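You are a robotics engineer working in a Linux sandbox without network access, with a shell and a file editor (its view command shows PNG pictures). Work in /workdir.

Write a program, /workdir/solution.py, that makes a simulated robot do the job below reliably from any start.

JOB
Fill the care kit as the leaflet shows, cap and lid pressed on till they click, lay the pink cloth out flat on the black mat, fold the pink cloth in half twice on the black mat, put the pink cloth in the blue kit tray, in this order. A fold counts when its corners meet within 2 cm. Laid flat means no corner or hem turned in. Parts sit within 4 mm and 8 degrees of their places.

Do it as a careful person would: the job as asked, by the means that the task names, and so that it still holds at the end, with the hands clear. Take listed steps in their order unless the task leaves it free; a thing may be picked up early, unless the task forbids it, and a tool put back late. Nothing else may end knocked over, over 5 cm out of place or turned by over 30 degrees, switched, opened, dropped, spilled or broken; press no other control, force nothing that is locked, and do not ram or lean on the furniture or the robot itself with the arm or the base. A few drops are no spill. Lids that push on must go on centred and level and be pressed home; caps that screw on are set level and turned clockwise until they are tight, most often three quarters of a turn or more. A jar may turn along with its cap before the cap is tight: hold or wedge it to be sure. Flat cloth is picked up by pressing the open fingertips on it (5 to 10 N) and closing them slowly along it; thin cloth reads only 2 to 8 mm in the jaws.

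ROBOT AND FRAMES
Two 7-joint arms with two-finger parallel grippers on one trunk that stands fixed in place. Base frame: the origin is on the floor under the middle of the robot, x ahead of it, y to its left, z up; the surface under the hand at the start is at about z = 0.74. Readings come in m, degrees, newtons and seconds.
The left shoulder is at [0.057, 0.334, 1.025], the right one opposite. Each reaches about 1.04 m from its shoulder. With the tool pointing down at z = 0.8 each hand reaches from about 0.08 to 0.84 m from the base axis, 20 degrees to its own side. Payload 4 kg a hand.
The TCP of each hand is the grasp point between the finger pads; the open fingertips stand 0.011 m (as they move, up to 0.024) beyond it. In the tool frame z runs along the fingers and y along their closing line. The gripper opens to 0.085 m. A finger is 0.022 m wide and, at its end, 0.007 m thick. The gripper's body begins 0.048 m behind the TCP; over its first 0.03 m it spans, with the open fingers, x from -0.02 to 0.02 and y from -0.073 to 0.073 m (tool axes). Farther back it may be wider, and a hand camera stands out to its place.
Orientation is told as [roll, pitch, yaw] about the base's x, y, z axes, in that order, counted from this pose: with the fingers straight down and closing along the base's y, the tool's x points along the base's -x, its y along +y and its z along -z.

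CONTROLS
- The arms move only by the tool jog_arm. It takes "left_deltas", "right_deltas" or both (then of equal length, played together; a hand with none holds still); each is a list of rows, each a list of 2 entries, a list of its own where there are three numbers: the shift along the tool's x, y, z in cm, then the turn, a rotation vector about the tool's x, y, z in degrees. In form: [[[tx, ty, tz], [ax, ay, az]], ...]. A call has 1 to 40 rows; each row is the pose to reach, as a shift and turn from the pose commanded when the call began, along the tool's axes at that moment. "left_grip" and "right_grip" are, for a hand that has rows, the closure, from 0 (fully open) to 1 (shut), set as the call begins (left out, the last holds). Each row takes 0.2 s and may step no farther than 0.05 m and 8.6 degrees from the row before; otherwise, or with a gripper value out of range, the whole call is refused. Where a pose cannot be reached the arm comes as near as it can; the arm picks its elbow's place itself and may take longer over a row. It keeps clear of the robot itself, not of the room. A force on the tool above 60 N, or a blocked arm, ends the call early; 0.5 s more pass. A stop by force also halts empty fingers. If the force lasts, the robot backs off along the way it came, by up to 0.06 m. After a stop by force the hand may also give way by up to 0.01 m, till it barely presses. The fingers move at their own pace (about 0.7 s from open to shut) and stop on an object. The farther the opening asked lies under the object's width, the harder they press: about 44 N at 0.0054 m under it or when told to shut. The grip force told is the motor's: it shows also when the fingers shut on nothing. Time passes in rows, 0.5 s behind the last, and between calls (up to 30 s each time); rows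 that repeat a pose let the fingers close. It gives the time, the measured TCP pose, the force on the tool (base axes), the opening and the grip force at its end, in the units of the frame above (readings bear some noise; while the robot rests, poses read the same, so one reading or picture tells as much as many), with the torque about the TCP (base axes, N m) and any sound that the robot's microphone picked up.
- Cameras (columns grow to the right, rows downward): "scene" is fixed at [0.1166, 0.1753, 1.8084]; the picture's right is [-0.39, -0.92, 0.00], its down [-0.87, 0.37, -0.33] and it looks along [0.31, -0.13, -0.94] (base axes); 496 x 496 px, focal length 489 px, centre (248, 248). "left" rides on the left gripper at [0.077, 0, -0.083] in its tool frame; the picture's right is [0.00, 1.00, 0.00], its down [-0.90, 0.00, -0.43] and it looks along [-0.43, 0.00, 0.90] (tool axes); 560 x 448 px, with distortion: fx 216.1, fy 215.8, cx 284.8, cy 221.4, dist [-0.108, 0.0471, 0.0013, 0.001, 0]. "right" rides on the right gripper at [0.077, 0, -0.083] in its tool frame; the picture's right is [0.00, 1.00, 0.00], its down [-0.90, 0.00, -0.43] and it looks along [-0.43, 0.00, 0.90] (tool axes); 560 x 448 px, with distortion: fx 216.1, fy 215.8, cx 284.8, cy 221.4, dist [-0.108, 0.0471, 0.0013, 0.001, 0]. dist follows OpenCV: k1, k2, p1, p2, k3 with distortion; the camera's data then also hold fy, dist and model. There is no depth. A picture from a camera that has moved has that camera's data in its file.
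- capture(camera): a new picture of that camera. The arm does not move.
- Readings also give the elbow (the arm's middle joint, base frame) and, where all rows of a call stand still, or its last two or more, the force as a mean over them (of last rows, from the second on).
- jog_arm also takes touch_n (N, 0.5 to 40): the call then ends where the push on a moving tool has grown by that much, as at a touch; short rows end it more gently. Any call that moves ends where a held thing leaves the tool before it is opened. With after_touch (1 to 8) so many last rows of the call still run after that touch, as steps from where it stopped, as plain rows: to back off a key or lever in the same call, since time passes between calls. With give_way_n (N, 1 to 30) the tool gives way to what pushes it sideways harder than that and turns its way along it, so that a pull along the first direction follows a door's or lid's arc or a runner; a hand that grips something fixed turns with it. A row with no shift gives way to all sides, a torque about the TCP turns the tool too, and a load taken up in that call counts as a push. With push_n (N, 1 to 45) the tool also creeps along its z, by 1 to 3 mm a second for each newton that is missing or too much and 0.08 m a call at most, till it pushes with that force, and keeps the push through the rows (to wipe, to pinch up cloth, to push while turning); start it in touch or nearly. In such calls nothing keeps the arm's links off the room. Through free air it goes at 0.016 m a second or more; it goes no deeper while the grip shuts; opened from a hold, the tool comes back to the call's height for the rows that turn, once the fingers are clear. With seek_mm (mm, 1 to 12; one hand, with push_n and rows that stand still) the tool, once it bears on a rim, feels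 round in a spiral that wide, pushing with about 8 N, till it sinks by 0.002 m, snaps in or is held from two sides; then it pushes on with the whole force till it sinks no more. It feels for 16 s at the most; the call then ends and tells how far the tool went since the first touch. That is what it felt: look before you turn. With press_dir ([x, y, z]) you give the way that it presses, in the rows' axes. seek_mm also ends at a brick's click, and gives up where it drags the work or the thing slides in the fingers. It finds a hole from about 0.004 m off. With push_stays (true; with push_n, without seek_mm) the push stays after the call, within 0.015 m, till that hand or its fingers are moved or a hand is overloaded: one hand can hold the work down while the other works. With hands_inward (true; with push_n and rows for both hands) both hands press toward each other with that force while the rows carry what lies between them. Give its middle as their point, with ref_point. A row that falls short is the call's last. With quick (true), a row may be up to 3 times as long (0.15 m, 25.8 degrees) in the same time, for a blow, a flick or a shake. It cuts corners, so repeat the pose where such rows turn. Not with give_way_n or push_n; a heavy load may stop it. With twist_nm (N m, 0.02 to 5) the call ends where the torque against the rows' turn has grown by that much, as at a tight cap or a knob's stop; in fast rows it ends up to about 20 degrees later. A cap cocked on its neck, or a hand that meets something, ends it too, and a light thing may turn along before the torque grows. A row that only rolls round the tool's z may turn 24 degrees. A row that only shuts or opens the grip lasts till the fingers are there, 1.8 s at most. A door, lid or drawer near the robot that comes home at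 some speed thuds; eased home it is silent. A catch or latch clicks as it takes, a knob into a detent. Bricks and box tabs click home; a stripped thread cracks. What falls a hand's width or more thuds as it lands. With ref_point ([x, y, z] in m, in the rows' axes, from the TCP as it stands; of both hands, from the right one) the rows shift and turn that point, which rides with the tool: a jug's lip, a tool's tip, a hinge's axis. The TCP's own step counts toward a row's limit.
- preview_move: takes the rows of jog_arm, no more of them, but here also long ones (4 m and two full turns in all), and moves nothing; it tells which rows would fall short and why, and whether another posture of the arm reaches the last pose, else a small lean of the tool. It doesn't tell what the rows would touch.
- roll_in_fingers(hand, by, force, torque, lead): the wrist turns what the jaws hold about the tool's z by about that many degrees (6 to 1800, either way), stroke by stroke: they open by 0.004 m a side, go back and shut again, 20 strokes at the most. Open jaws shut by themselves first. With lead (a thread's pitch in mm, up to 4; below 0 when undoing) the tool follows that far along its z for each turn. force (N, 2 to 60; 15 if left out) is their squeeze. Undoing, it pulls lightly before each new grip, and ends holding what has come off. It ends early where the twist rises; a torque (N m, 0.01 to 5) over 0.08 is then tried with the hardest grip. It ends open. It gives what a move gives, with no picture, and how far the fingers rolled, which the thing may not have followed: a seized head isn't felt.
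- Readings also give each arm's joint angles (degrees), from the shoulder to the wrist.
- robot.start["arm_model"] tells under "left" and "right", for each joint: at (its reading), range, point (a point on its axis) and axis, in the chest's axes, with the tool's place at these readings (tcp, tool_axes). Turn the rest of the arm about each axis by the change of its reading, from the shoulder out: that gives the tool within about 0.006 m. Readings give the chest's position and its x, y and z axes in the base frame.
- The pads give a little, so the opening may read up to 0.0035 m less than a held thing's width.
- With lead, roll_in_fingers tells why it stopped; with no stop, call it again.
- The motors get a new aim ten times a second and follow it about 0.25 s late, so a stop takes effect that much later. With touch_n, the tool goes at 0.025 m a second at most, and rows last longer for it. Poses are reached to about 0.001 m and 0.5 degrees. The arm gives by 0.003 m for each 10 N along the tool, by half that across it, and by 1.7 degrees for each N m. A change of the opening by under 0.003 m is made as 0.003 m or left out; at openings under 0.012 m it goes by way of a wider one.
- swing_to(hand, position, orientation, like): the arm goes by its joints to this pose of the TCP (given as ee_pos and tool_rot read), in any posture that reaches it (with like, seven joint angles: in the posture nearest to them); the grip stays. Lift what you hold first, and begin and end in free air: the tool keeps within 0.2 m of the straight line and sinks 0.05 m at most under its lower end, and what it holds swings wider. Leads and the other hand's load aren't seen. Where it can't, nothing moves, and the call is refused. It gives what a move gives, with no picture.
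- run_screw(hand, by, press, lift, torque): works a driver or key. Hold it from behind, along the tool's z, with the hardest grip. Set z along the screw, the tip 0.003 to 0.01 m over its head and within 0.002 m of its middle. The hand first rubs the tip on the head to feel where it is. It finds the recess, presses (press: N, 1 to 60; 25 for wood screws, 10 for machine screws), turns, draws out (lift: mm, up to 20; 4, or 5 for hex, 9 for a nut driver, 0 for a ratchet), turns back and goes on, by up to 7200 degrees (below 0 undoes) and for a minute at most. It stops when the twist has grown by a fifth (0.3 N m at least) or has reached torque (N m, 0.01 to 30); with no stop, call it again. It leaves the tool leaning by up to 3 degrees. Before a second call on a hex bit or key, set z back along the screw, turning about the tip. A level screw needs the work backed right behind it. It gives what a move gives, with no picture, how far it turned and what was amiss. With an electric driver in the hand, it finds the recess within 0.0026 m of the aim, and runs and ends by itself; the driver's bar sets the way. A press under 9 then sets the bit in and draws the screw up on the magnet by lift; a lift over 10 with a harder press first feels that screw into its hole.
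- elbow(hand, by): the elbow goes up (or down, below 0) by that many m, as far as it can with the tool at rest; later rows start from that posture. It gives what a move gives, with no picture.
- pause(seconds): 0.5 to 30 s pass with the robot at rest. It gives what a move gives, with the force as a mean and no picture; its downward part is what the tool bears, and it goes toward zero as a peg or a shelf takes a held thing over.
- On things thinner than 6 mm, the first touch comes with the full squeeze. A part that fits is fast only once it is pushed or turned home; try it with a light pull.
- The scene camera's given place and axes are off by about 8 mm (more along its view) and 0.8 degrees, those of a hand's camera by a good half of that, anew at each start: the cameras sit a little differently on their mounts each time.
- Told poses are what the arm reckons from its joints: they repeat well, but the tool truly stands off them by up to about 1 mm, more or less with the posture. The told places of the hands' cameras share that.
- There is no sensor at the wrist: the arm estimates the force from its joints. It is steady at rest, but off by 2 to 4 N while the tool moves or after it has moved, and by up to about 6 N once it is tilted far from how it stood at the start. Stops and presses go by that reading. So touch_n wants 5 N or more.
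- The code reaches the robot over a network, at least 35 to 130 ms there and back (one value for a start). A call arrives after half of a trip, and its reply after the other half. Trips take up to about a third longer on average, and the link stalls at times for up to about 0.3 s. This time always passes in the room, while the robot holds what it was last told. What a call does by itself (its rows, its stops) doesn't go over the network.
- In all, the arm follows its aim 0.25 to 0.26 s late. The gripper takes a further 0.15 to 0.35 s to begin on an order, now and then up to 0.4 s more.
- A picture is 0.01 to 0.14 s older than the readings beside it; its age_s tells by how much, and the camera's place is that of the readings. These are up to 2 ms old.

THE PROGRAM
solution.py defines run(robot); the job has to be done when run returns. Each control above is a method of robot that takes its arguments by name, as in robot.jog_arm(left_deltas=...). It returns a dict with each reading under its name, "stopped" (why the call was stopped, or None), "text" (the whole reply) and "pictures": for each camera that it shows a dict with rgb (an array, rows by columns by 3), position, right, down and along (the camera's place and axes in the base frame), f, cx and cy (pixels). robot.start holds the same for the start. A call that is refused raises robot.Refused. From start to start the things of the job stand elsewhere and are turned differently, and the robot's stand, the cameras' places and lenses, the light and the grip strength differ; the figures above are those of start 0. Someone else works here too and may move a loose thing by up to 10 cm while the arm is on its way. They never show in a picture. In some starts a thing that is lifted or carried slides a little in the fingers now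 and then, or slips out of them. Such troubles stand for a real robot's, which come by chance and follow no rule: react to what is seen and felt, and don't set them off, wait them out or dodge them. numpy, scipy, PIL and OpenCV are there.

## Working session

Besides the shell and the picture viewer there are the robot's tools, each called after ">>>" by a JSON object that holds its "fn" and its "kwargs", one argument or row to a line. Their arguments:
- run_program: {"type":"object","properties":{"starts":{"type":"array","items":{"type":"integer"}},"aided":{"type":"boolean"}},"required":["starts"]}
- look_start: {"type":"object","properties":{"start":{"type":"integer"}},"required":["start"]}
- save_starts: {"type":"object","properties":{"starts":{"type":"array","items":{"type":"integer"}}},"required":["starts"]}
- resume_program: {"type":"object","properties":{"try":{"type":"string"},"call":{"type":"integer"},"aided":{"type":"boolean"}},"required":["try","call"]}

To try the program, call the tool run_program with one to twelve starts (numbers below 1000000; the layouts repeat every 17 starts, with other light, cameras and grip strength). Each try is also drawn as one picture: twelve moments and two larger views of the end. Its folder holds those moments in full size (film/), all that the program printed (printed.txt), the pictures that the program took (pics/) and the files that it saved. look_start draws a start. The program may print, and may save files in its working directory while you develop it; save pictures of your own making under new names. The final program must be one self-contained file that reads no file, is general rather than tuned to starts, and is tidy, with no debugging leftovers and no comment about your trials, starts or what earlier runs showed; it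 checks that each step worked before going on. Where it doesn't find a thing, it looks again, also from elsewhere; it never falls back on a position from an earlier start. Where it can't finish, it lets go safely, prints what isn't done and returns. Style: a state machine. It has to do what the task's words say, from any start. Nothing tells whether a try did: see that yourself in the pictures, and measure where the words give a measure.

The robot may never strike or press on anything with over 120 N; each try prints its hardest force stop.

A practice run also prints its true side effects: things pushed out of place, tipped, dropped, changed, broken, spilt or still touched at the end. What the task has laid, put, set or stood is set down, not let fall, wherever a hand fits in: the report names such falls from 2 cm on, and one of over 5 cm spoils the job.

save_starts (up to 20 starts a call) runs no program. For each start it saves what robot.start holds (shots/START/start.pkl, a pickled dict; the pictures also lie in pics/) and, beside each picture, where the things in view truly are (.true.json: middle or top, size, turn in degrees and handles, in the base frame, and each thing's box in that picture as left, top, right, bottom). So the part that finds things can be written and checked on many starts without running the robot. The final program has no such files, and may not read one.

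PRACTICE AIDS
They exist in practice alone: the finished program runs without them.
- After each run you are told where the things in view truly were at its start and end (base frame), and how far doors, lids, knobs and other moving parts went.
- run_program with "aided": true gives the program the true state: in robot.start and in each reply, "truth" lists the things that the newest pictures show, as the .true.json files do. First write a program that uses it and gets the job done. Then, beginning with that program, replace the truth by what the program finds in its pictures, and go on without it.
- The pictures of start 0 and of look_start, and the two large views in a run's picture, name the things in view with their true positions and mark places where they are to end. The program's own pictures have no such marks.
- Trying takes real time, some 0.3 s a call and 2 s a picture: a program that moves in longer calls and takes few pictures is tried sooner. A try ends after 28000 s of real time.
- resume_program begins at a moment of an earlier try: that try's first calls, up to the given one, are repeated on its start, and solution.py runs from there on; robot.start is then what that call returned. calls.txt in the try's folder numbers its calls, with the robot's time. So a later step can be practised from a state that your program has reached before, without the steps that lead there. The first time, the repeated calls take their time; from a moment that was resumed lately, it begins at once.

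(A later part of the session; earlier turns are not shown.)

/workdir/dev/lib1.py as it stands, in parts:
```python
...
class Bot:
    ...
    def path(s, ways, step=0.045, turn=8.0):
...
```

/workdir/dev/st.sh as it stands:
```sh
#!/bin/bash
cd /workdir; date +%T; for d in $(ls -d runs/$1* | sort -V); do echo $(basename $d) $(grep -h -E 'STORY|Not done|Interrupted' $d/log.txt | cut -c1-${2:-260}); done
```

>>> {"fn": "run_program", "kwargs": {
  "starts": [0,1,2,3,4,7,9,10,13,14,15,16],
  "aided": true
}}

```text
start 0: the program ran to its end; ended at 353 s after 177 calls; force stops 0; side effects: none; picture: runs/079_start0/film.png
truly, at the start (base frame, m): blue mist bottle middle [0.601, -0.232, 0.784], turned 94.0 degrees; red dust blower middle [0.495, -0.209, 0.784], turned -121.0 degrees; silver polish tin middle [0.441, -0.307, 0.755], turned -40.0 degrees; brown dropper bottle middle [0.391, -0.384, 0.774], turned 151.0 degrees; green swab tube middle [0.347, -0.295, 0.773], turned 128.0 degrees; yellow port brush middle [0.363, -0.202, 0.77], turned -70.0 degrees; orange pump cap middle [0.425, -0.206, 0.754], turned 145.0 degrees; purple tin lid middle [0.556, -0.295, 0.745], turned -92.0 degrees; pink cloth middle [0.764, 0.414, 0.763], its own corners [[0.812, 0.325, 0.758], [0.776, 0.428, 0.74], [0.773, 0.481, 0.758], [0.72, 0.356, 0.741]], 22% lying open; black mat top [0.482, 0.28, 0.74], turned -90.0 degrees; kit case top [0.522, -0.06, 0.744], turned -90.0 degrees; blue kit tray middle [0.475, -0.06, 0.752], turned -90.0 degrees; pocketed middle frame middle [0.497, -0.475, 0.756], turned -90.0 degrees; care kit leaflet middle [0.767, 0.064, 0.873], turned -81.0 degrees; wide parts rest middle [0.497, -0.525, 0.746], turned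 -90.0 degrees
truly, at the end (base frame, m): blue mist bottle middle [0.601, -0.232, 0.784], turned 94.0 degrees; red dust blower middle [0.495, -0.209, 0.784], turned -121.0 degrees; silver polish tin middle [0.441, -0.307, 0.755], turned -40.0 degrees; brown dropper bottle middle [0.391, -0.384, 0.774], turned 151.0 degrees; green swab tube middle [0.347, -0.295, 0.773], turned 128.0 degrees; yellow port brush middle [0.363, -0.202, 0.77], turned -70.0 degrees; orange pump cap middle [0.425, -0.206, 0.754], turned 145.0 degrees; purple tin lid middle [0.556, -0.295, 0.745], turned -92.0 degrees; pink cloth middle [0.489, 0.257, 0.742], its own corners [[0.633, 0.112, 0.741], [0.578, 0.398, 0.747], [0.364, 0.411, 0.741], [0.361, 0.13, 0.757]], 89% lying open; black mat top [0.482, 0.28, 0.74], turned -90.0 degrees; kit case top [0.522, -0.06, 0.744], turned -90.0 degrees; pocketed middle frame middle [0.497, -0.475, 0.756], turned -90.0 degrees; wide parts rest middle [0.497, -0.525, 0.746], turned -90.0 degrees; copper backed screen middle [0.497, -0.575, 0.754], turned -90.0 degrees; black loudspeaker middle [0.455, -0.661, 0.756], turned -90.0 degrees; care kit leaflet middle [0.767, 0.064, 0.873], turned -81.0 degrees

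start 1: the program ran to its end; ended at 297 s after 147 calls; force stops 0; side effects: none; picture: runs/079_start1/film.png
truly, at the start (base frame, m): blue mist bottle middle [0.64, -0.586, 0.784], turned -158.0 degrees; red dust blower middle [0.722, -0.47, 0.784], turned 14.0 degrees; silver polish tin middle [0.545, -0.452, 0.755], turned -79.0 degrees; brown dropper bottle middle [0.488, -0.604, 0.774], turned -97.0 degrees; green swab tube middle [0.77, -0.336, 0.773], turned 16.0 degrees; yellow port brush middle [0.413, -0.551, 0.77], turned 40.0 degrees; orange pump cap middle [0.761, -0.394, 0.754], turned -22.0 degrees; purple tin lid middle [0.464, -0.476, 0.745], turned 54.0 degrees; pink cloth middle [0.831, 0.167, 0.76], its own corners [[0.852, 0.05, 0.764], [0.859, 0.173, 0.743], [0.851, 0.292, 0.741], [0.747, 0.095, 0.741]], 32% lying open; black mat top [0.582, 0.08, 0.74], turned -90.0 degrees; kit case top [0.622, -0.26, 0.744], turned -90.0 degrees; black loudspeaker middle [0.555, -0.861, 0.756], turned -90.0 degrees; copper backed screen middle [0.597, -0.775, 0.754], turned -90.0 degrees; wide parts rest middle [0.597, -0.725, 0.746], turned -90.0 degrees; pocketed middle frame middle [0.597, -0.675, 0.756], turned -90.0 degrees; blue kit tray middle [0.575, -0.26, 0.752], turned -90.0 degrees
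truly, at the end (base frame, m): blue mist bottle middle [0.64, -0.586, 0.784], turned -158.0 degrees; red dust blower middle [0.722, -0.47, 0.784], turned 14.0 degrees; silver polish tin middle [0.545, -0.452, 0.755], turned -79.0 degrees; brown dropper bottle middle [0.488, -0.604, 0.774], turned -97.0 degrees; green swab tube middle [0.77, -0.336, 0.773], turned 16.0 degrees; yellow port brush middle [0.413, -0.551, 0.77], turned 40.0 degrees; orange pump cap middle [0.761, -0.394, 0.754], turned -22.0 degrees; purple tin lid middle [0.464, -0.476, 0.745], turned 54.0 degrees; pink cloth middle [0.626, -0.256, 0.748], its own corners [[0.566, -0.172, 0.745], [0.564, -0.172, 0.745], [0.554, -0.199, 0.747], [0.568, -0.194, 0.745]], 28% lying open; black mat top [0.582, 0.08, 0.74], turned -90.0 degrees; kit case top [0.622, -0.26, 0.744], turned -90.0 degrees; blue kit tray middle [0.575, -0.26, 0.752], turned -90.0 degrees; care kit leaflet middle [0.917, -0.226, 0.873], turned -86.0 degrees

start 2: the program ran to its end; ended at 319 s after 154 calls; force stops 0; side effects: none; picture: runs/079_start2/film.png
truly, at the start (base frame, m): blue mist bottle middle [0.28, -0.267, 0.784], turned -163.0 degrees; red dust blower middle [0.71, -0.289, 0.784], turned 144.0 degrees; silver polish tin middle [0.548, -0.338, 0.755], turned -1.0 degrees; brown dropper bottle middle [0.396, -0.37, 0.774], turned 179.0 degrees; green swab tube middle [0.798, -0.334, 0.773], turned 42.0 degrees; yellow port brush middle [0.572, -0.26, 0.77], turned -81.0 degrees; orange pump cap middle [0.325, -0.25, 0.754], turned 180.0 degrees; purple tin lid middle [0.44, -0.256, 0.745], turned -171.0 degrees; pink cloth middle [0.828, 0.313, 0.758], its own corners [[0.852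, 0.198, 0.759], [0.85, 0.307, 0.741], [0.872, 0.452, 0.741], [0.739, 0.273, 0.741]], 33% lying open; black mat top [0.482, 0.23, 0.74], turned -90.0 degrees; kit case top [0.522, -0.11, 0.744], turned -90.0 degrees; blue kit tray middle [0.475, -0.11, 0.752], turned -90.0 degrees; pocketed middle frame middle [0.497, -0.525, 0.756], turned -90.0 degrees; care kit leaflet middle [0.796, -0.019, 0.873], turned -93.0 degrees; wide parts rest middle [0.497, -0.575, 0.746], turned -90.0 degrees
truly, at the end (base frame, m): blue mist bottle middle [0.28, -0.267, 0.784], turned -163.0 degrees; red dust blower middle [0.71, -0.289, 0.784], turned 144.0 degrees; silver polish tin middle [0.548, -0.338, 0.755], turned -1.0 degrees; brown dropper bottle middle [0.396, -0.37, 0.774], turned 179.0 degrees; green swab tube middle [0.798, -0.334, 0.773], turned 42.0 degrees; yellow port brush middle [0.572, -0.26, 0.77], turned -81.0 degrees; orange pump cap middle [0.325, -0.25, 0.754], turned 180.0 degrees; purple tin lid middle [0.44, -0.256, 0.745], turned -171.0 degrees; pink cloth middle [0.53, 0.181, 0.746], its own corners [[0.542, 0.218, 0.741], [0.561, 0.288, 0.741], [0.429, 0.231, 0.741], [0.434, 0.234, 0.741]], 34% lying open; black mat top [0.482, 0.23, 0.74], turned -90.0 degrees; kit case top [0.522, -0.11, 0.744], turned -90.0 degrees; pocketed middle frame middle [0.497, -0.525, 0.756], turned -90.0 degrees; wide parts rest middle [0.497, -0.575, 0.746], turned -90.0 degrees; copper backed screen middle [0.497, -0.625, 0.754], turned -90.0 degrees; blue kit tray middle [0.475, -0.11, 0.752], turned -90.0 degrees; black loudspeaker middle [0.455, -0.711, 0.756], turned -90.0 degrees

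start 3: the program ran to its end; ended at 343 s after 170 calls; force stops 0; side effects: none; picture: runs/079_start3/film.png
truly, at the start (base frame, m): blue mist bottle middle [0.835, -0.209, 0.784], turned 68.0 degrees; red dust blower middle [0.511, -0.242, 0.784], turned 96.0 degrees; silver polish tin middle [0.466, -0.376, 0.755], turned 104.0 degrees; brown dropper bottle middle [0.673, -0.3, 0.774], turned -28.0 degrees; green swab tube middle [0.73, -0.399, 0.773], turned 77.0 degrees; yellow port brush middle [0.748, -0.28, 0.77], turned -160.0 degrees; orange pump cap middle [0.724, -0.223, 0.754], turned -98.0 degrees; purple tin lid middle [0.425, -0.245, 0.745], turned 171.0 degrees; pink cloth middle [0.874, 0.356, 0.759], its own corners [[0.921, 0.249, 0.772], [0.9, 0.357, 0.741], [0.894, 0.495, 0.741], [0.794, 0.322, 0.741]], 32% lying open; black mat top [0.582, 0.28, 0.74], turned -90.0 degrees; kit case top [0.622, -0.06, 0.744], turned -90.0 degrees; blue kit tray middle [0.575, -0.06, 0.752], turned -90.0 degrees; pocketed middle frame middle [0.597, -0.475, 0.756], turned -90.0 degrees; wide parts rest middle [0.597, -0.525, 0.746], turned -90.0 degrees
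truly, at the end (base frame, m): blue mist bottle middle [0.835, -0.209, 0.784], turned 68.0 degrees; red dust blower middle [0.511, -0.242, 0.784], turned 96.0 degrees; silver polish tin middle [0.466, -0.376, 0.755], turned 104.0 degrees; brown dropper bottle middle [0.673, -0.3, 0.774], turned -28.0 degrees; green swab tube middle [0.73, -0.399, 0.773], turned 77.0 degrees; yellow port brush middle [0.748, -0.28, 0.77], turned -160.0 degrees; orange pump cap middle [0.724, -0.223, 0.754], turned -98.0 degrees; purple tin lid middle [0.425, -0.245, 0.745], turned 171.0 degrees; pink cloth middle [0.617, 0.385, 0.742], its own corners [[0.762, 0.235, 0.741], [0.767, 0.525, 0.744], [0.471, 0.538, 0.741], [0.486, 0.253, 0.759]], 96% lying open; black mat top [0.582, 0.28, 0.74], turned -90.0 degrees; kit case top [0.622, -0.06, 0.744], turned -90.0 degrees; pocketed middle frame middle [0.597, -0.475, 0.756], turned -90.0 degrees; wide parts rest middle [0.597, -0.525, 0.746], turned -90.0 degrees; copper backed screen middle [0.597, -0.575, 0.754], turned -90.0 degrees; black loudspeaker middle [0.555, -0.661, 0.756], turned -90.0 degrees

start 4: the program ran to its end; ended at 324 s after 156 calls; force stops 0; side effects: none; picture: runs/079_start4/film.png
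truly, at the start (base frame, m): blue mist bottle middle [0.667, -0.325, 0.784], turned 26.0 degrees; red dust blower middle [0.36, -0.464, 0.784], turned -122.0 degrees; silver polish tin middle [0.509, -0.419, 0.755], turned -106.0 degrees; brown dropper bottle middle [0.722, -0.363, 0.774], turned 138.0 degrees; green swab tube middle [0.343, -0.313, 0.773], turned 98.0 degrees; yellow port brush middle [0.407, -0.317, 0.77], turned -125.0 degrees; orange pump cap middle [0.391, -0.373, 0.754], turned 13.0 degrees; purple tin lid middle [0.433, -0.427, 0.745], turned 180.0 degrees; pink cloth middle [0.724, 0.288, 0.76], its own corners [[0.809, 0.225, 0.753], [0.75, 0.307, 0.741], [0.715, 0.411, 0.741], [0.663, 0.206, 0.741]], 31% lying open; black mat top [0.432, 0.18, 0.74], turned -90.0 degrees; kit case top [0.472, -0.16, 0.744], turned -90.0 degrees; blue kit tray middle [0.425, -0.16, 0.752], turned -90.0 degrees; care kit leaflet middle [0.756, -0.023, 0.873], turned -92.0 degrees; pocketed middle frame middle [0.447, -0.575, 0.756], turned -90.0 degrees
truly, at the end (base frame, m): blue mist bottle middle [0.667, -0.325, 0.784], turned 26.0 degrees; red dust blower middle [0.36, -0.464, 0.784], turned -122.0 degrees; silver polish tin middle [0.509, -0.419, 0.755], turned -106.0 degrees; brown dropper bottle middle [0.722, -0.363, 0.774], turned 138.0 degrees; green swab tube middle [0.343, -0.313, 0.773], turned 98.0 degrees; yellow port brush middle [0.407, -0.317, 0.77], turned -125.0 degrees; orange pump cap middle [0.391, -0.373, 0.754], turned 13.0 degrees; purple tin lid middle [0.433, -0.427, 0.745], turned 180.0 degrees; pink cloth middle [0.48, 0.132, 0.747], its own corners [[0.478, 0.173, 0.741], [0.515, 0.239, 0.741], [0.381, 0.185, 0.741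], [0.405, 0.17, 0.741]], 33% lying open; black mat top [0.432, 0.18, 0.74], turned -90.0 degrees; kit case top [0.472, -0.16, 0.744], turned -90.0 degrees; pocketed middle frame middle [0.447, -0.575, 0.756], turned -90.0 degrees; wide parts rest middle [0.447, -0.625, 0.746], turned -90.0 degrees; blue kit tray middle [0.425, -0.16, 0.752], turned -90.0 degrees; copper backed screen middle [0.447, -0.675, 0.754], turned -90.0 degrees

start 7: the program ran to its end; ended at 252 s after 120 calls; force stops 0; side effects: none; picture: runs/079_start7/film.png
truly, at the start (base frame, m): blue mist bottle middle [0.324, -0.234, 0.784], turned 68.0 degrees; red dust blower middle [0.413, -0.37, 0.784], turned -85.0 degrees; silver polish tin middle [0.631, -0.389, 0.755], turned -41.0 degrees; brown dropper bottle middle [0.426, -0.211, 0.774], turned -167.0 degrees; green swab tube middle [0.523, -0.308, 0.773], turned 111.0 degrees; yellow port brush middle [0.483, -0.362, 0.77], turned 118.0 degrees; orange pump cap middle [0.473, -0.301, 0.754], turned 45.0 degrees; purple tin lid middle [0.547, -0.244, 0.745], turned 81.0 degrees; pink cloth middle [0.862, 0.345, 0.761], its own corners [[0.897, 0.233, 0.752], [0.886, 0.343, 0.741], [0.912, 0.476, 0.741], [0.768, 0.304, 0.741]], 31% lying open; black mat top [0.482, 0.28, 0.74], turned -90.0 degrees; kit case top [0.522, -0.06, 0.744], turned -90.0 degrees; blue kit tray middle [0.475, -0.06, 0.752], turned -90.0 degrees; pocketed middle frame middle [0.497, -0.475, 0.756], turned -90.0 degrees; care kit leaflet middle [0.788, -0.079, 0.873], turned -89.0 degrees; wide parts rest middle [0.497, -0.525, 0.746], turned -90.0 degrees; copper backed screen middle [0.497, -0.575, 0.754], turned -90.0 degrees
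truly, at the end (base frame, m): blue mist bottle middle [0.324, -0.234, 0.784], turned 68.0 degrees; red dust blower middle [0.413, -0.37, 0.784], turned -85.0 degrees; silver polish tin middle [0.631, -0.389, 0.755], turned -41.0 degrees; brown dropper bottle middle [0.426, -0.211, 0.774], turned -167.0 degrees; green swab tube middle [0.523, -0.308, 0.773], turned 111.0 degrees; yellow port brush middle [0.483, -0.362, 0.77], turned 118.0 degrees; orange pump cap middle [0.473, -0.301, 0.754], turned 45.0 degrees; purple tin lid middle [0.547, -0.244, 0.745], turned 81.0 degrees; pink cloth middle [0.532, 0.233, 0.747], its own corners [[0.533, 0.279, 0.741], [0.577, 0.335, 0.741], [0.429, 0.286, 0.742], [0.434, 0.284, 0.741]], 34% lying open; black mat top [0.482, 0.28, 0.74], turned -90.0 degrees; kit case top [0.522, -0.06, 0.744], turned -90.0 degrees; pocketed middle frame middle [0.497, -0.475, 0.756], turned -90.0 degrees; wide parts rest middle [0.497, -0.525, 0.746], turned -90.0 degrees; copper backed screen middle [0.497, -0.575, 0.754], turned -90.0 degrees; black loudspeaker middle [0.455, -0.661, 0.756], turned -90.0 degrees; small parts rest middle [0.497, -0.683, 0.746], turned -90.0 degrees

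start 9: the program ran to its end; ended at 334 s after 163 calls; force stops 0; side effects: none; picture: runs/079_start9/film.png
truly, at the start (base frame, m): blue mist bottle middle [0.585, -0.327, 0.784], turned 130.0 degrees; red dust blower middle [0.419, -0.335, 0.784], turned -43.0 degrees; silver polish tin middle [0.44, -0.427, 0.755], turned 16.0 degrees; brown dropper bottle middle [0.717, -0.26, 0.774], turned 108.0 degrees; green swab tube middle [0.771, -0.406, 0.773], turned -158.0 degrees; yellow port brush middle [0.55, -0.416, 0.77], turned 82.0 degrees; orange pump cap middle [0.81, -0.336, 0.754], turned 162.0 degrees; purple tin lid middle [0.52, -0.267, 0.745], turned -160.0 degrees; pink cloth middle [0.948, 0.308, 0.758], its own corners [[0.966, 0.176, 0.742], [0.976, 0.306, 0.741], [0.993, 0.433, 0.741], [0.859, 0.274, 0.741]], 34% lying open; black mat top [0.582, 0.23, 0.74], turned -90.0 degrees; kit case top [0.622, -0.11, 0.744], turned -90.0 degrees; blue kit tray middle [0.575, -0.11, 0.752], turned -90.0 degrees; pocketed middle frame middle [0.597, -0.525, 0.756], turned -90.0 degrees; wide parts rest middle [0.597, -0.575, 0.746], turned -90.0 degrees
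truly, at the end (base frame, m): blue mist bottle middle [0.585, -0.327, 0.784], turned 130.0 degrees; red dust blower middle [0.419, -0.335, 0.784], turned -43.0 degrees; silver polish tin middle [0.44, -0.427, 0.755], turned 16.0 degrees; brown dropper bottle middle [0.717, -0.26, 0.774], turned 108.0 degrees; green swab tube middle [0.771, -0.406, 0.773], turned -158.0 degrees; yellow port brush middle [0.55, -0.416, 0.77], turned 82.0 degrees; orange pump cap middle [0.81, -0.336, 0.754], turned 162.0 degrees; purple tin lid middle [0.52, -0.267, 0.745], turned -160.0 degrees; pink cloth middle [0.646, -0.103, 0.752], its own corners [[0.604, -0.013, 0.745], [0.606, -0.013, 0.745], [0.605, -0.021, 0.753], [0.602, -0.021, 0.745]], 24% lying open; black mat top [0.582, 0.23, 0.74], turned -90.0 degrees; kit case top [0.622, -0.11, 0.744], turned -90.0 degrees; blue kit tray middle [0.575, -0.11, 0.752], turned -90.0 degrees; care kit leaflet middle [0.874, -0.051, 0.873], turned -93.0 degrees; pocketed middle frame middle [0.597, -0.525, 0.756], turned -90.0 degrees; wide parts rest middle [0.597, -0.575, 0.746], turned -90.0 degrees; copper backed screen middle [0.597, -0.625, 0.754], turned -90.0 degrees

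start 10: the program ran to its end; ended at 262 s after 130 calls; force stops 0; side effects: none; picture: runs/079_start10/film.png
truly, at the start (base frame, m): blue mist bottle middle [0.547, -0.444, 0.784], turned 53.0 degrees; red dust blower middle [0.597, -0.54, 0.784], turned 103.0 degrees; silver polish tin middle [0.37, -0.381, 0.755], turned 77.0 degrees; brown dropper bottle middle [0.44, -0.344, 0.774], turned -90.0 degrees; green swab tube middle [0.519, -0.361, 0.773], turned 179.0 degrees; yellow port brush middle [0.394, -0.519, 0.77], turned -75.0 degrees; orange pump cap middle [0.426, -0.392, 0.754], turned 166.0 degrees; purple tin lid middle [0.459, -0.462, 0.745], turned 105.0 degrees; pink cloth middle [0.722, 0.238, 0.76], its own corners [[0.793, 0.149, 0.759], [0.749, 0.243, 0.742], [0.746, 0.331, 0.741], [0.647, 0.175, 0.741]], 27% lying open; black mat top [0.482, 0.13, 0.74], turned -90.0 degrees; kit case top [0.522, -0.21, 0.744], turned -90.0 degrees; pocketed middle frame middle [0.497, -0.625, 0.756], turned -90.0 degrees; wide parts rest middle [0.497, -0.675, 0.746], turned -90.0 degrees; copper backed screen middle [0.497, -0.725, 0.754], turned -90.0 degrees; care kit leaflet middle [0.782, -0.197, 0.873], turned -85.0 degrees; blue kit tray middle [0.475, -0.21, 0.752], turned -90.0 degrees
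truly, at the end (base frame, m): blue mist bottle middle [0.547, -0.444, 0.784], turned 53.0 degrees; red dust blower middle [0.597, -0.54, 0.784], turned 103.0 degrees; silver polish tin middle [0.37, -0.381, 0.755], turned 77.0 degrees; brown dropper bottle middle [0.44, -0.344, 0.774], turned -90.0 degrees; green swab tube middle [0.519, -0.361, 0.773], turned 179.0 degrees; yellow port brush middle [0.394, -0.519, 0.77], turned -75.0 degrees; orange pump cap middle [0.426, -0.392, 0.754], turned 166.0 degrees; purple tin lid middle [0.459, -0.462, 0.745], turned 105.0 degrees; pink cloth middle [0.528, 0.08, 0.748], its own corners [[0.54, 0.118, 0.741], [0.546, 0.186, 0.744], [0.435, 0.131, 0.741], [0.43, 0.129, 0.741]], 32% lying open; black mat top [0.482, 0.13, 0.74], turned -90.0 degrees; kit case top [0.522, -0.21, 0.744], turned -90.0 degrees; blue kit tray middle [0.475, -0.21, 0.752], turned -90.0 degrees; pocketed middle frame middle [0.497, -0.625, 0.756], turned -90.0 degrees; wide parts rest middle [0.497, -0.675, 0.746], turned -90.0 degrees

start 13: the program ran to its end; ended at 462 s after 219 calls; force stops 0; side effects: none; picture: runs/079_start13/film.png
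truly, at the start (base frame, m): blue mist bottle middle [0.414, -0.303, 0.784], turned -168.0 degrees; red dust blower middle [0.722, -0.327, 0.784], turned 10.0 degrees; silver polish tin middle [0.465, -0.237, 0.755], turned -38.0 degrees; brown dropper bottle middle [0.58, -0.281, 0.774], turned -66.0 degrees; green swab tube middle [0.382, -0.113, 0.773], turned -156.0 degrees; yellow port brush middle [0.647, -0.263, 0.77], turned -47.0 degrees; orange pump cap middle [0.575, -0.377, 0.754], turned -152.0 degrees; purple tin lid middle [0.489, -0.345, 0.745], turned 131.0 degrees; pink cloth middle [0.9, 0.337, 0.762], its own corners [[0.965, 0.258, 0.758], [0.909, 0.336, 0.74], [0.902, 0.441, 0.758], [0.836, 0.232, 0.741]], 30% lying open; black mat top [0.582, 0.28, 0.74], turned -90.0 degrees; kit case top [0.622, -0.06, 0.744], turned -90.0 degrees; blue kit tray middle [0.575, -0.06, 0.752], turned -90.0 degrees; pocketed middle frame middle [0.597, -0.475, 0.756], turned -90.0 degrees; wide parts rest middle [0.597, -0.525, 0.746], turned -90.0 degrees; copper backed screen middle [0.597, -0.575, 0.754], turned -90.0 degrees
truly, at the end (base frame, m): blue mist bottle middle [0.414, -0.303, 0.784], turned -168.0 degrees; red dust blower middle [0.722, -0.327, 0.784], turned 10.0 degrees; silver polish tin middle [0.465, -0.237, 0.755], turned -38.0 degrees; brown dropper bottle middle [0.58, -0.281, 0.774], turned -66.0 degrees; green swab tube middle [0.382, -0.113, 0.773], turned -156.0 degrees; yellow port brush middle [0.647, -0.263, 0.77], turned -47.0 degrees; orange pump cap middle [0.575, -0.377, 0.754], turned -152.0 degrees; purple tin lid middle [0.489, -0.345, 0.745], turned 131.0 degrees; pink cloth middle [0.555, 0.249, 0.741], its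 own corners [[0.493, 0.102, 0.741], [0.487, 0.395, 0.741], [0.486, 0.399, 0.741], [0.487, 0.101, 0.741]], 52% lying open; black mat top [0.582, 0.28, 0.74], turned -90.0 degrees; kit case top [0.622, -0.06, 0.744], turned -90.0 degrees; blue kit tray middle [0.575, -0.06, 0.752], turned -90.0 degrees; care kit leaflet middle [0.876, -0.007, 0.873], turned -79.0 degrees

start 14: the program ran to its end; ended at 350 s after 163 calls; force stops 0; side effects: none; picture: runs/079_start14/film.png
truly, at the start (base frame, m): blue mist bottle middle [0.682, -0.325, 0.784], turned 4.0 degrees; red dust blower middle [0.571, -0.319, 0.784], turned 42.0 degrees; silver polish tin middle [0.613, -0.425, 0.755], turned -5.0 degrees; brown dropper bottle middle [0.572, -0.491, 0.774], turned 89.0 degrees; green swab tube middle [0.541, -0.399, 0.773], turned 40.0 degrees; yellow port brush middle [0.475, -0.515, 0.77], turned 105.0 degrees; orange pump cap middle [0.438, -0.439, 0.754], turned 153.0 degrees; purple tin lid middle [0.426, -0.372, 0.745], turned 134.0 degrees; pink cloth middle [0.916, 0.276, 0.759], its own corners [[0.993, 0.19, 0.764], [0.948, 0.277, 0.741], [0.926, 0.433, 0.762], [0.872, 0.239, 0.741]], 34% lying open; black mat top [0.582, 0.18, 0.74], turned -90.0 degrees; kit case top [0.622, -0.16, 0.744], turned -90.0 degrees; blue kit tray middle [0.575, -0.16, 0.752], turned -90.0 degrees; pocketed middle frame middle [0.597, -0.575, 0.756], turned -90.0 degrees
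truly, at the end (base frame, m): blue mist bottle middle [0.682, -0.325, 0.784], turned 4.0 degrees; red dust blower middle [0.571, -0.319, 0.784], turned 42.0 degrees; silver polish tin middle [0.613, -0.425, 0.755], turned -5.0 degrees; brown dropper bottle middle [0.572, -0.491, 0.774], turned 89.0 degrees; green swab tube middle [0.541, -0.399, 0.773], turned 40.0 degrees; yellow port brush middle [0.475, -0.515, 0.77], turned 105.0 degrees; orange pump cap middle [0.438, -0.439, 0.754], turned 153.0 degrees; purple tin lid middle [0.426, -0.372, 0.745], turned 134.0 degrees; pink cloth middle [0.578, 0.139, 0.742], its own corners [[0.469, -0.033, 0.748], [0.407, 0.254, 0.741], [0.682, 0.304, 0.761], [0.669, 0.075, 0.741]], 93% lying open; black mat top [0.582, 0.18, 0.74], turned -90.0 degrees; kit case top [0.622, -0.16, 0.744], turned -90.0 degrees; pocketed middle frame middle [0.597, -0.575, 0.756], turned -90.0 degrees; blue kit tray middle [0.575, -0.16, 0.752], turned -90.0 degrees; wide parts rest middle [0.597, -0.625, 0.746], turned -90.0 degrees; copper backed screen middle [0.597, -0.675, 0.754], turned -90.0 degrees

start 15: the program ran to its end; ended at 366 s after 178 calls; force stops 1, the hardest at 60 N; side effects: none; picture: runs/079_start15/film.png
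truly, at the start (base frame, m): blue mist bottle middle [0.567, -0.512, 0.784], turned 21.0 degrees; red dust blower middle [0.749, -0.409, 0.784], turned 55.0 degrees; silver polish tin middle [0.517, -0.391, 0.755], turned 47.0 degrees; brown dropper bottle middle [0.45, -0.441, 0.774], turned 30.0 degrees; green swab tube middle [0.416, -0.379, 0.773], turned -53.0 degrees; yellow port brush middle [0.63, -0.512, 0.77], turned -146.0 degrees; orange pump cap middle [0.615, -0.423, 0.754], turned 147.0 degrees; purple tin lid middle [0.449, -0.509, 0.745], turned -88.0 degrees; pink cloth middle [0.945, 0.245, 0.761], its own corners [[0.934, 0.133, 0.747], [0.957, 0.246, 0.74], [0.996, 0.334, 0.749], [0.838, 0.192, 0.741]], 31% lying open; black mat top [0.582, 0.13, 0.74], turned -90.0 degrees; kit case top [0.622, -0.21, 0.744], turned -90.0 degrees; blue kit tray middle [0.575, -0.21, 0.752], turned -90.0 degrees; pocketed middle frame middle [0.597, -0.625, 0.756], turned -90.0 degrees; wide parts rest middle [0.597, -0.675, 0.746], turned -90.0 degrees
truly, at the end (base frame, m): blue mist bottle middle [0.556, -0.53, 0.784], turned 41.0 degrees; red dust blower middle [0.749, -0.409, 0.784], turned 55.0 degrees; silver polish tin middle [0.466, -0.468, 0.755], turned 86.0 degrees; brown dropper bottle middle [0.445, -0.442, 0.774], turned 24.0 degrees; green swab tube middle [0.399, -0.399, 0.773], turned -37.0 degrees; yellow port brush middle [0.63, -0.512, 0.77], turned -146.0 degrees; orange pump cap middle [0.537, -0.511, 0.754], turned 172.0 degrees; purple tin lid middle [0.449, -0.509, 0.745], turned -88.0 degrees; pink cloth middle [0.632, -0.214, 0.745], its own corners [[0.573, -0.136, 0.741], [0.57, -0.132, 0.742], [0.559, -0.152, 0.743],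 [0.578, -0.143, 0.741]], 25% lying open; black mat top [0.582, 0.13, 0.74], turned -90.0 degrees; kit case top [0.552, -0.38, 0.744], turned -128.0 degrees; blue kit tray middle [0.514, -0.351, 0.752], turned -128.0 degrees; pocketed middle frame middle [0.597, -0.625, 0.756], turned -90.0 degrees

start 16: the program ran to its end; ended at 270 s after 129 calls; force stops 0; side effects: none; picture: runs/079_start16/film.png
truly, at the start (base frame, m): blue mist bottle middle [0.272, -0.573, 0.784], turned 11.0 degrees; red dust blower middle [0.515, -0.448, 0.784], turned 177.0 degrees; silver polish tin middle [0.275, -0.458, 0.755], turned -63.0 degrees; brown dropper bottle middle [0.399, -0.407, 0.774], turned 155.0 degrees; green swab tube middle [0.582, -0.399, 0.773], turned -68.0 degrees; yellow port brush middle [0.44, -0.506, 0.77], turned -65.0 degrees; orange pump cap middle [0.391, -0.458, 0.754], turned -70.0 degrees; purple tin lid middle [0.362, -0.528, 0.745], turned 7.0 degrees; pink cloth middle [0.716, 0.1, 0.761], its own corners [[0.788, 0.025, 0.748], [0.738, 0.111, 0.743], [0.696, 0.21, 0.741], [0.672, 0.021, 0.742]], 29% lying open; black mat top [0.432, 0.08, 0.74], turned -90.0 degrees; kit case top [0.472, -0.26, 0.744], turned -90.0 degrees; blue kit tray middle [0.425, -0.26, 0.752], turned -90.0 degrees; pocketed middle frame middle [0.447, -0.675, 0.756], turned -90.0 degrees; care kit leaflet middle [0.731, -0.249, 0.873], turned -84.0 degrees; wide parts rest middle [0.447, -0.725, 0.746], turned -90.0 degrees
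truly, at the end (base frame, m): blue mist bottle middle [0.272, -0.573, 0.784], turned 11.0 degrees; red dust blower middle [0.515, -0.448, 0.784], turned 177.0 degrees; silver polish tin middle [0.275, -0.458, 0.755], turned -63.0 degrees; brown dropper bottle middle [0.399, -0.407, 0.774], turned 155.0 degrees; green swab tube middle [0.582, -0.399, 0.773], turned -68.0 degrees; yellow port brush middle [0.44, -0.506, 0.77], turned -65.0 degrees; orange pump cap middle [0.391, -0.458, 0.754], turned -70.0 degrees; purple tin lid middle [0.362, -0.528, 0.745], turned 7.0 degrees; pink cloth middle [0.478, 0.033, 0.747], its own corners [[0.498, 0.069, 0.741], [0.501, 0.139, 0.741], [0.377, 0.079, 0.742], [0.384, 0.083, 0.743]], 34% lying open; black mat top [0.432, 0.08, 0.74], turned -90.0 degrees; kit case top [0.472, -0.26, 0.744], turned -90.0 degrees; blue kit tray middle [0.425, -0.26, 0.752], turned -90.0 degrees; pocketed middle frame middle [0.447, -0.675, 0.756], turned -90.0 degrees; care kit leaflet middle [0.731, -0.249, 0.873], turned -84.0 degrees; wide parts rest middle [0.447, -0.725, 0.746], turned -90.0 degrees
```

```bash
cd /workdir && dev/st.sh 079 400
```

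```text
07:01:16
079_start0 Not done: CAP STORY 22 D 48 D 66 S 82 S 89 S 93 S S 95 S S 97 S 98 I 98 P2.0/0.0 90 S 96 P2.3/0.3
079_start1 STORY 29 D 75 S 88 S 97 S 97 S 97 C 97 P2.3/2.1 J2.3/2.1 49 T-B[-2,3][-2,1] h-4.2 h-8.4 h-10.6 P1.7/2.1 J1.7/2.1 25 all30 [-4,3][6,-23][7,7] F1.7 T1.7 26 all30 [-2,0][2,-22][-12,-27]
079_start2 Interrupted: the hand fell short STORY 32 D 74 S 90 S 90 S 95 S 96 S 96 I 97 C 98 P2.1/2.1 J2.1/2.1 49 T-B[0,-3][0,-2] 50 T-B[0,-3][0,-2] h-4.7 h-10.1 h0.0 P2.1/2.1 J2.1/2.1 32 all144 [19,70][-108,16][-113,13] REJECTED
079_start3 Not done: CAP STORY 31 D 72 S S S 83 S 87 S 88 S 93 S 91 S 91 C 94 S 98 S 96 S 98 I 99 C
079_start4 STORY 28 D 62 S 73 S 79 S 69 S 74 S 92 S 96 S 98 S 97 I 99 P2.4/2.4 J2.4/2.4 50 T-B[-2,1][11,11] h-4.5 h-9.0 h0.0 P2.4/2.0 J2.0/2.0 32 all144 [37,66][-73,-3][-97,12] REJECTED
079_start7 STORY 31 D S 90 S 91 S 97 P2.1/2.1 J2.1/2.1 49 T-B[-4,6][-2,2] h-2.7 P2.1/2.5 J2.1/2.5 32 all156 [44,56][-99,5][-104,7] REJECTED
079_start9 STORY 33 D 33 D 50 D 51 D 51 D 62 S 97 C 99 P1.9/2.4 J1.9/2.4 49 T-B[-1,1][-1,1] h-4.9 h-8.0 h-11.2 P2.4/2.7 J2.7/2.7 23 all29 [3,8][7,-21][12,8] F3.2 T2.4 23 all11 [2,0][-2,-8][1,-8]
079_start10 STORY 26 D 79 S S 96 S 99 C 100 P2.0/2.0 J2.0/2.0 50 T-B[-1,-4][13,-4] h-5.4 h-11.1 h0.0 P2.0/2.5 J2.0/2.5 32 all129 [6,68][-110,11][-105,13] REJECTED
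079_start13 Interrupted: the hand fell short Interrupted: the hand fell short Interrupted: the hand fell short Interrupted: the hand fell short Interrupted: the hand fell short Interrupted: the hand fell short Interrupted: the hand fell short Interrupted: the hand fell short Interrupted: the hand fell short Interrupted: the hand fell short Interrupted: the hand fell short Interrupted: the hand fell short Interrupted: the hand fell short Not done: too many tries: recover STORY 30 D 56 D 75 S 98 C 97 C 97 I 96 P2.3/2.1 J2.3/2.1 49 T-B[-1,4][-6,-1] 49 T-B[-1,4][-6,-1] 49 T-B[-1,4][-6,-1] 50 T-B[-1,4][-6,-1] 49 T-B[-1,4][-6,-1] 49 T-B[-1,4][-6,-1] 49 T-B[-1,4][-6,-1] 49 T-B[-1,4][-6,-1] 49 T-B[-1,4][-6,-1] 49 T-B[-1,4][-6,-1] 49 T-B[-1,4][-6,-1] 49 T-B[-1,4][-6,-1] 49 T-B[-1,4][-6,-1]
079_start14 Interrupted: the hand fell short Interrupted: the hand fell short Interrupted: the hand fell short Not done: CAP STORY 34 D 34 D 71 S 71 S 94 S 95 S 93 S 95 C 96 S 97 S 96 S 97 S 94 P2.4/2.0
079_start15 Interrupted: stopped in row 1 (right hand): the force on the tool passed its limit at 60 N (the readings are from after the stop); the commanded pose is now the measured one STORY 32 D 55 D 79 S 90 S 94 S 97 S 97 S 98 P2.4/2.4 J2.4/2.4 50 T-B[-1,2][-4,0] MOVED 49 T-B[-1,2][-4,0] h-4.0 h-6.7 h-9.9 P2.1/2.8 J2.1/2.1 24 all12 [-3,5][3,-5][0,-4] F5.3 6 all23 [-3,4][5,-7][-14,-16] REJECTED
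079_start16 STORY 28 D 60 S 66 S 69 S 95 S 96 S 96 P2.4/2.4 J2.4/2.4 49 T-B[-2,2][-2,1] h-5.5 h-10.8 h0.0 P2.1/2.4 J2.1/2.4 32 all138 [3,70][-114,14][-121,10] REJECTED
```

```bash
cd /workdir && python3 - <<'EOF'
import glob,cv2,numpy as np,os
rows=[]
for s in (1,2,4,7,9,10,15,16):
    fs=sorted(glob.glob(f'runs/079_start{s}/x_*.png'))
    pick=[f for f in fs if 'pulled' in f]; pick=[pick[0],pick[-1]]+[[f for f in fs if k in f][-1] for k in ('w42','w30','lifted')]
    r=[]
    for f in pick:
        im=cv2.resize(cv2.imread(f)[150:270,185:385],None,fx=1.55,fy=1.55,interpolation=cv2.INTER_CUBIC); cv2.putText(im,f's{s} '+os.path.basename(f)[2:-4],(4,14),0,.5,(0,255,255),1,cv2.LINE_AA); r.append(im)
    rows.append(np.hstack(r))
cv2.imwrite('v/m.png',np.vstack(rows))
EOF
```

```text
(no output)
```

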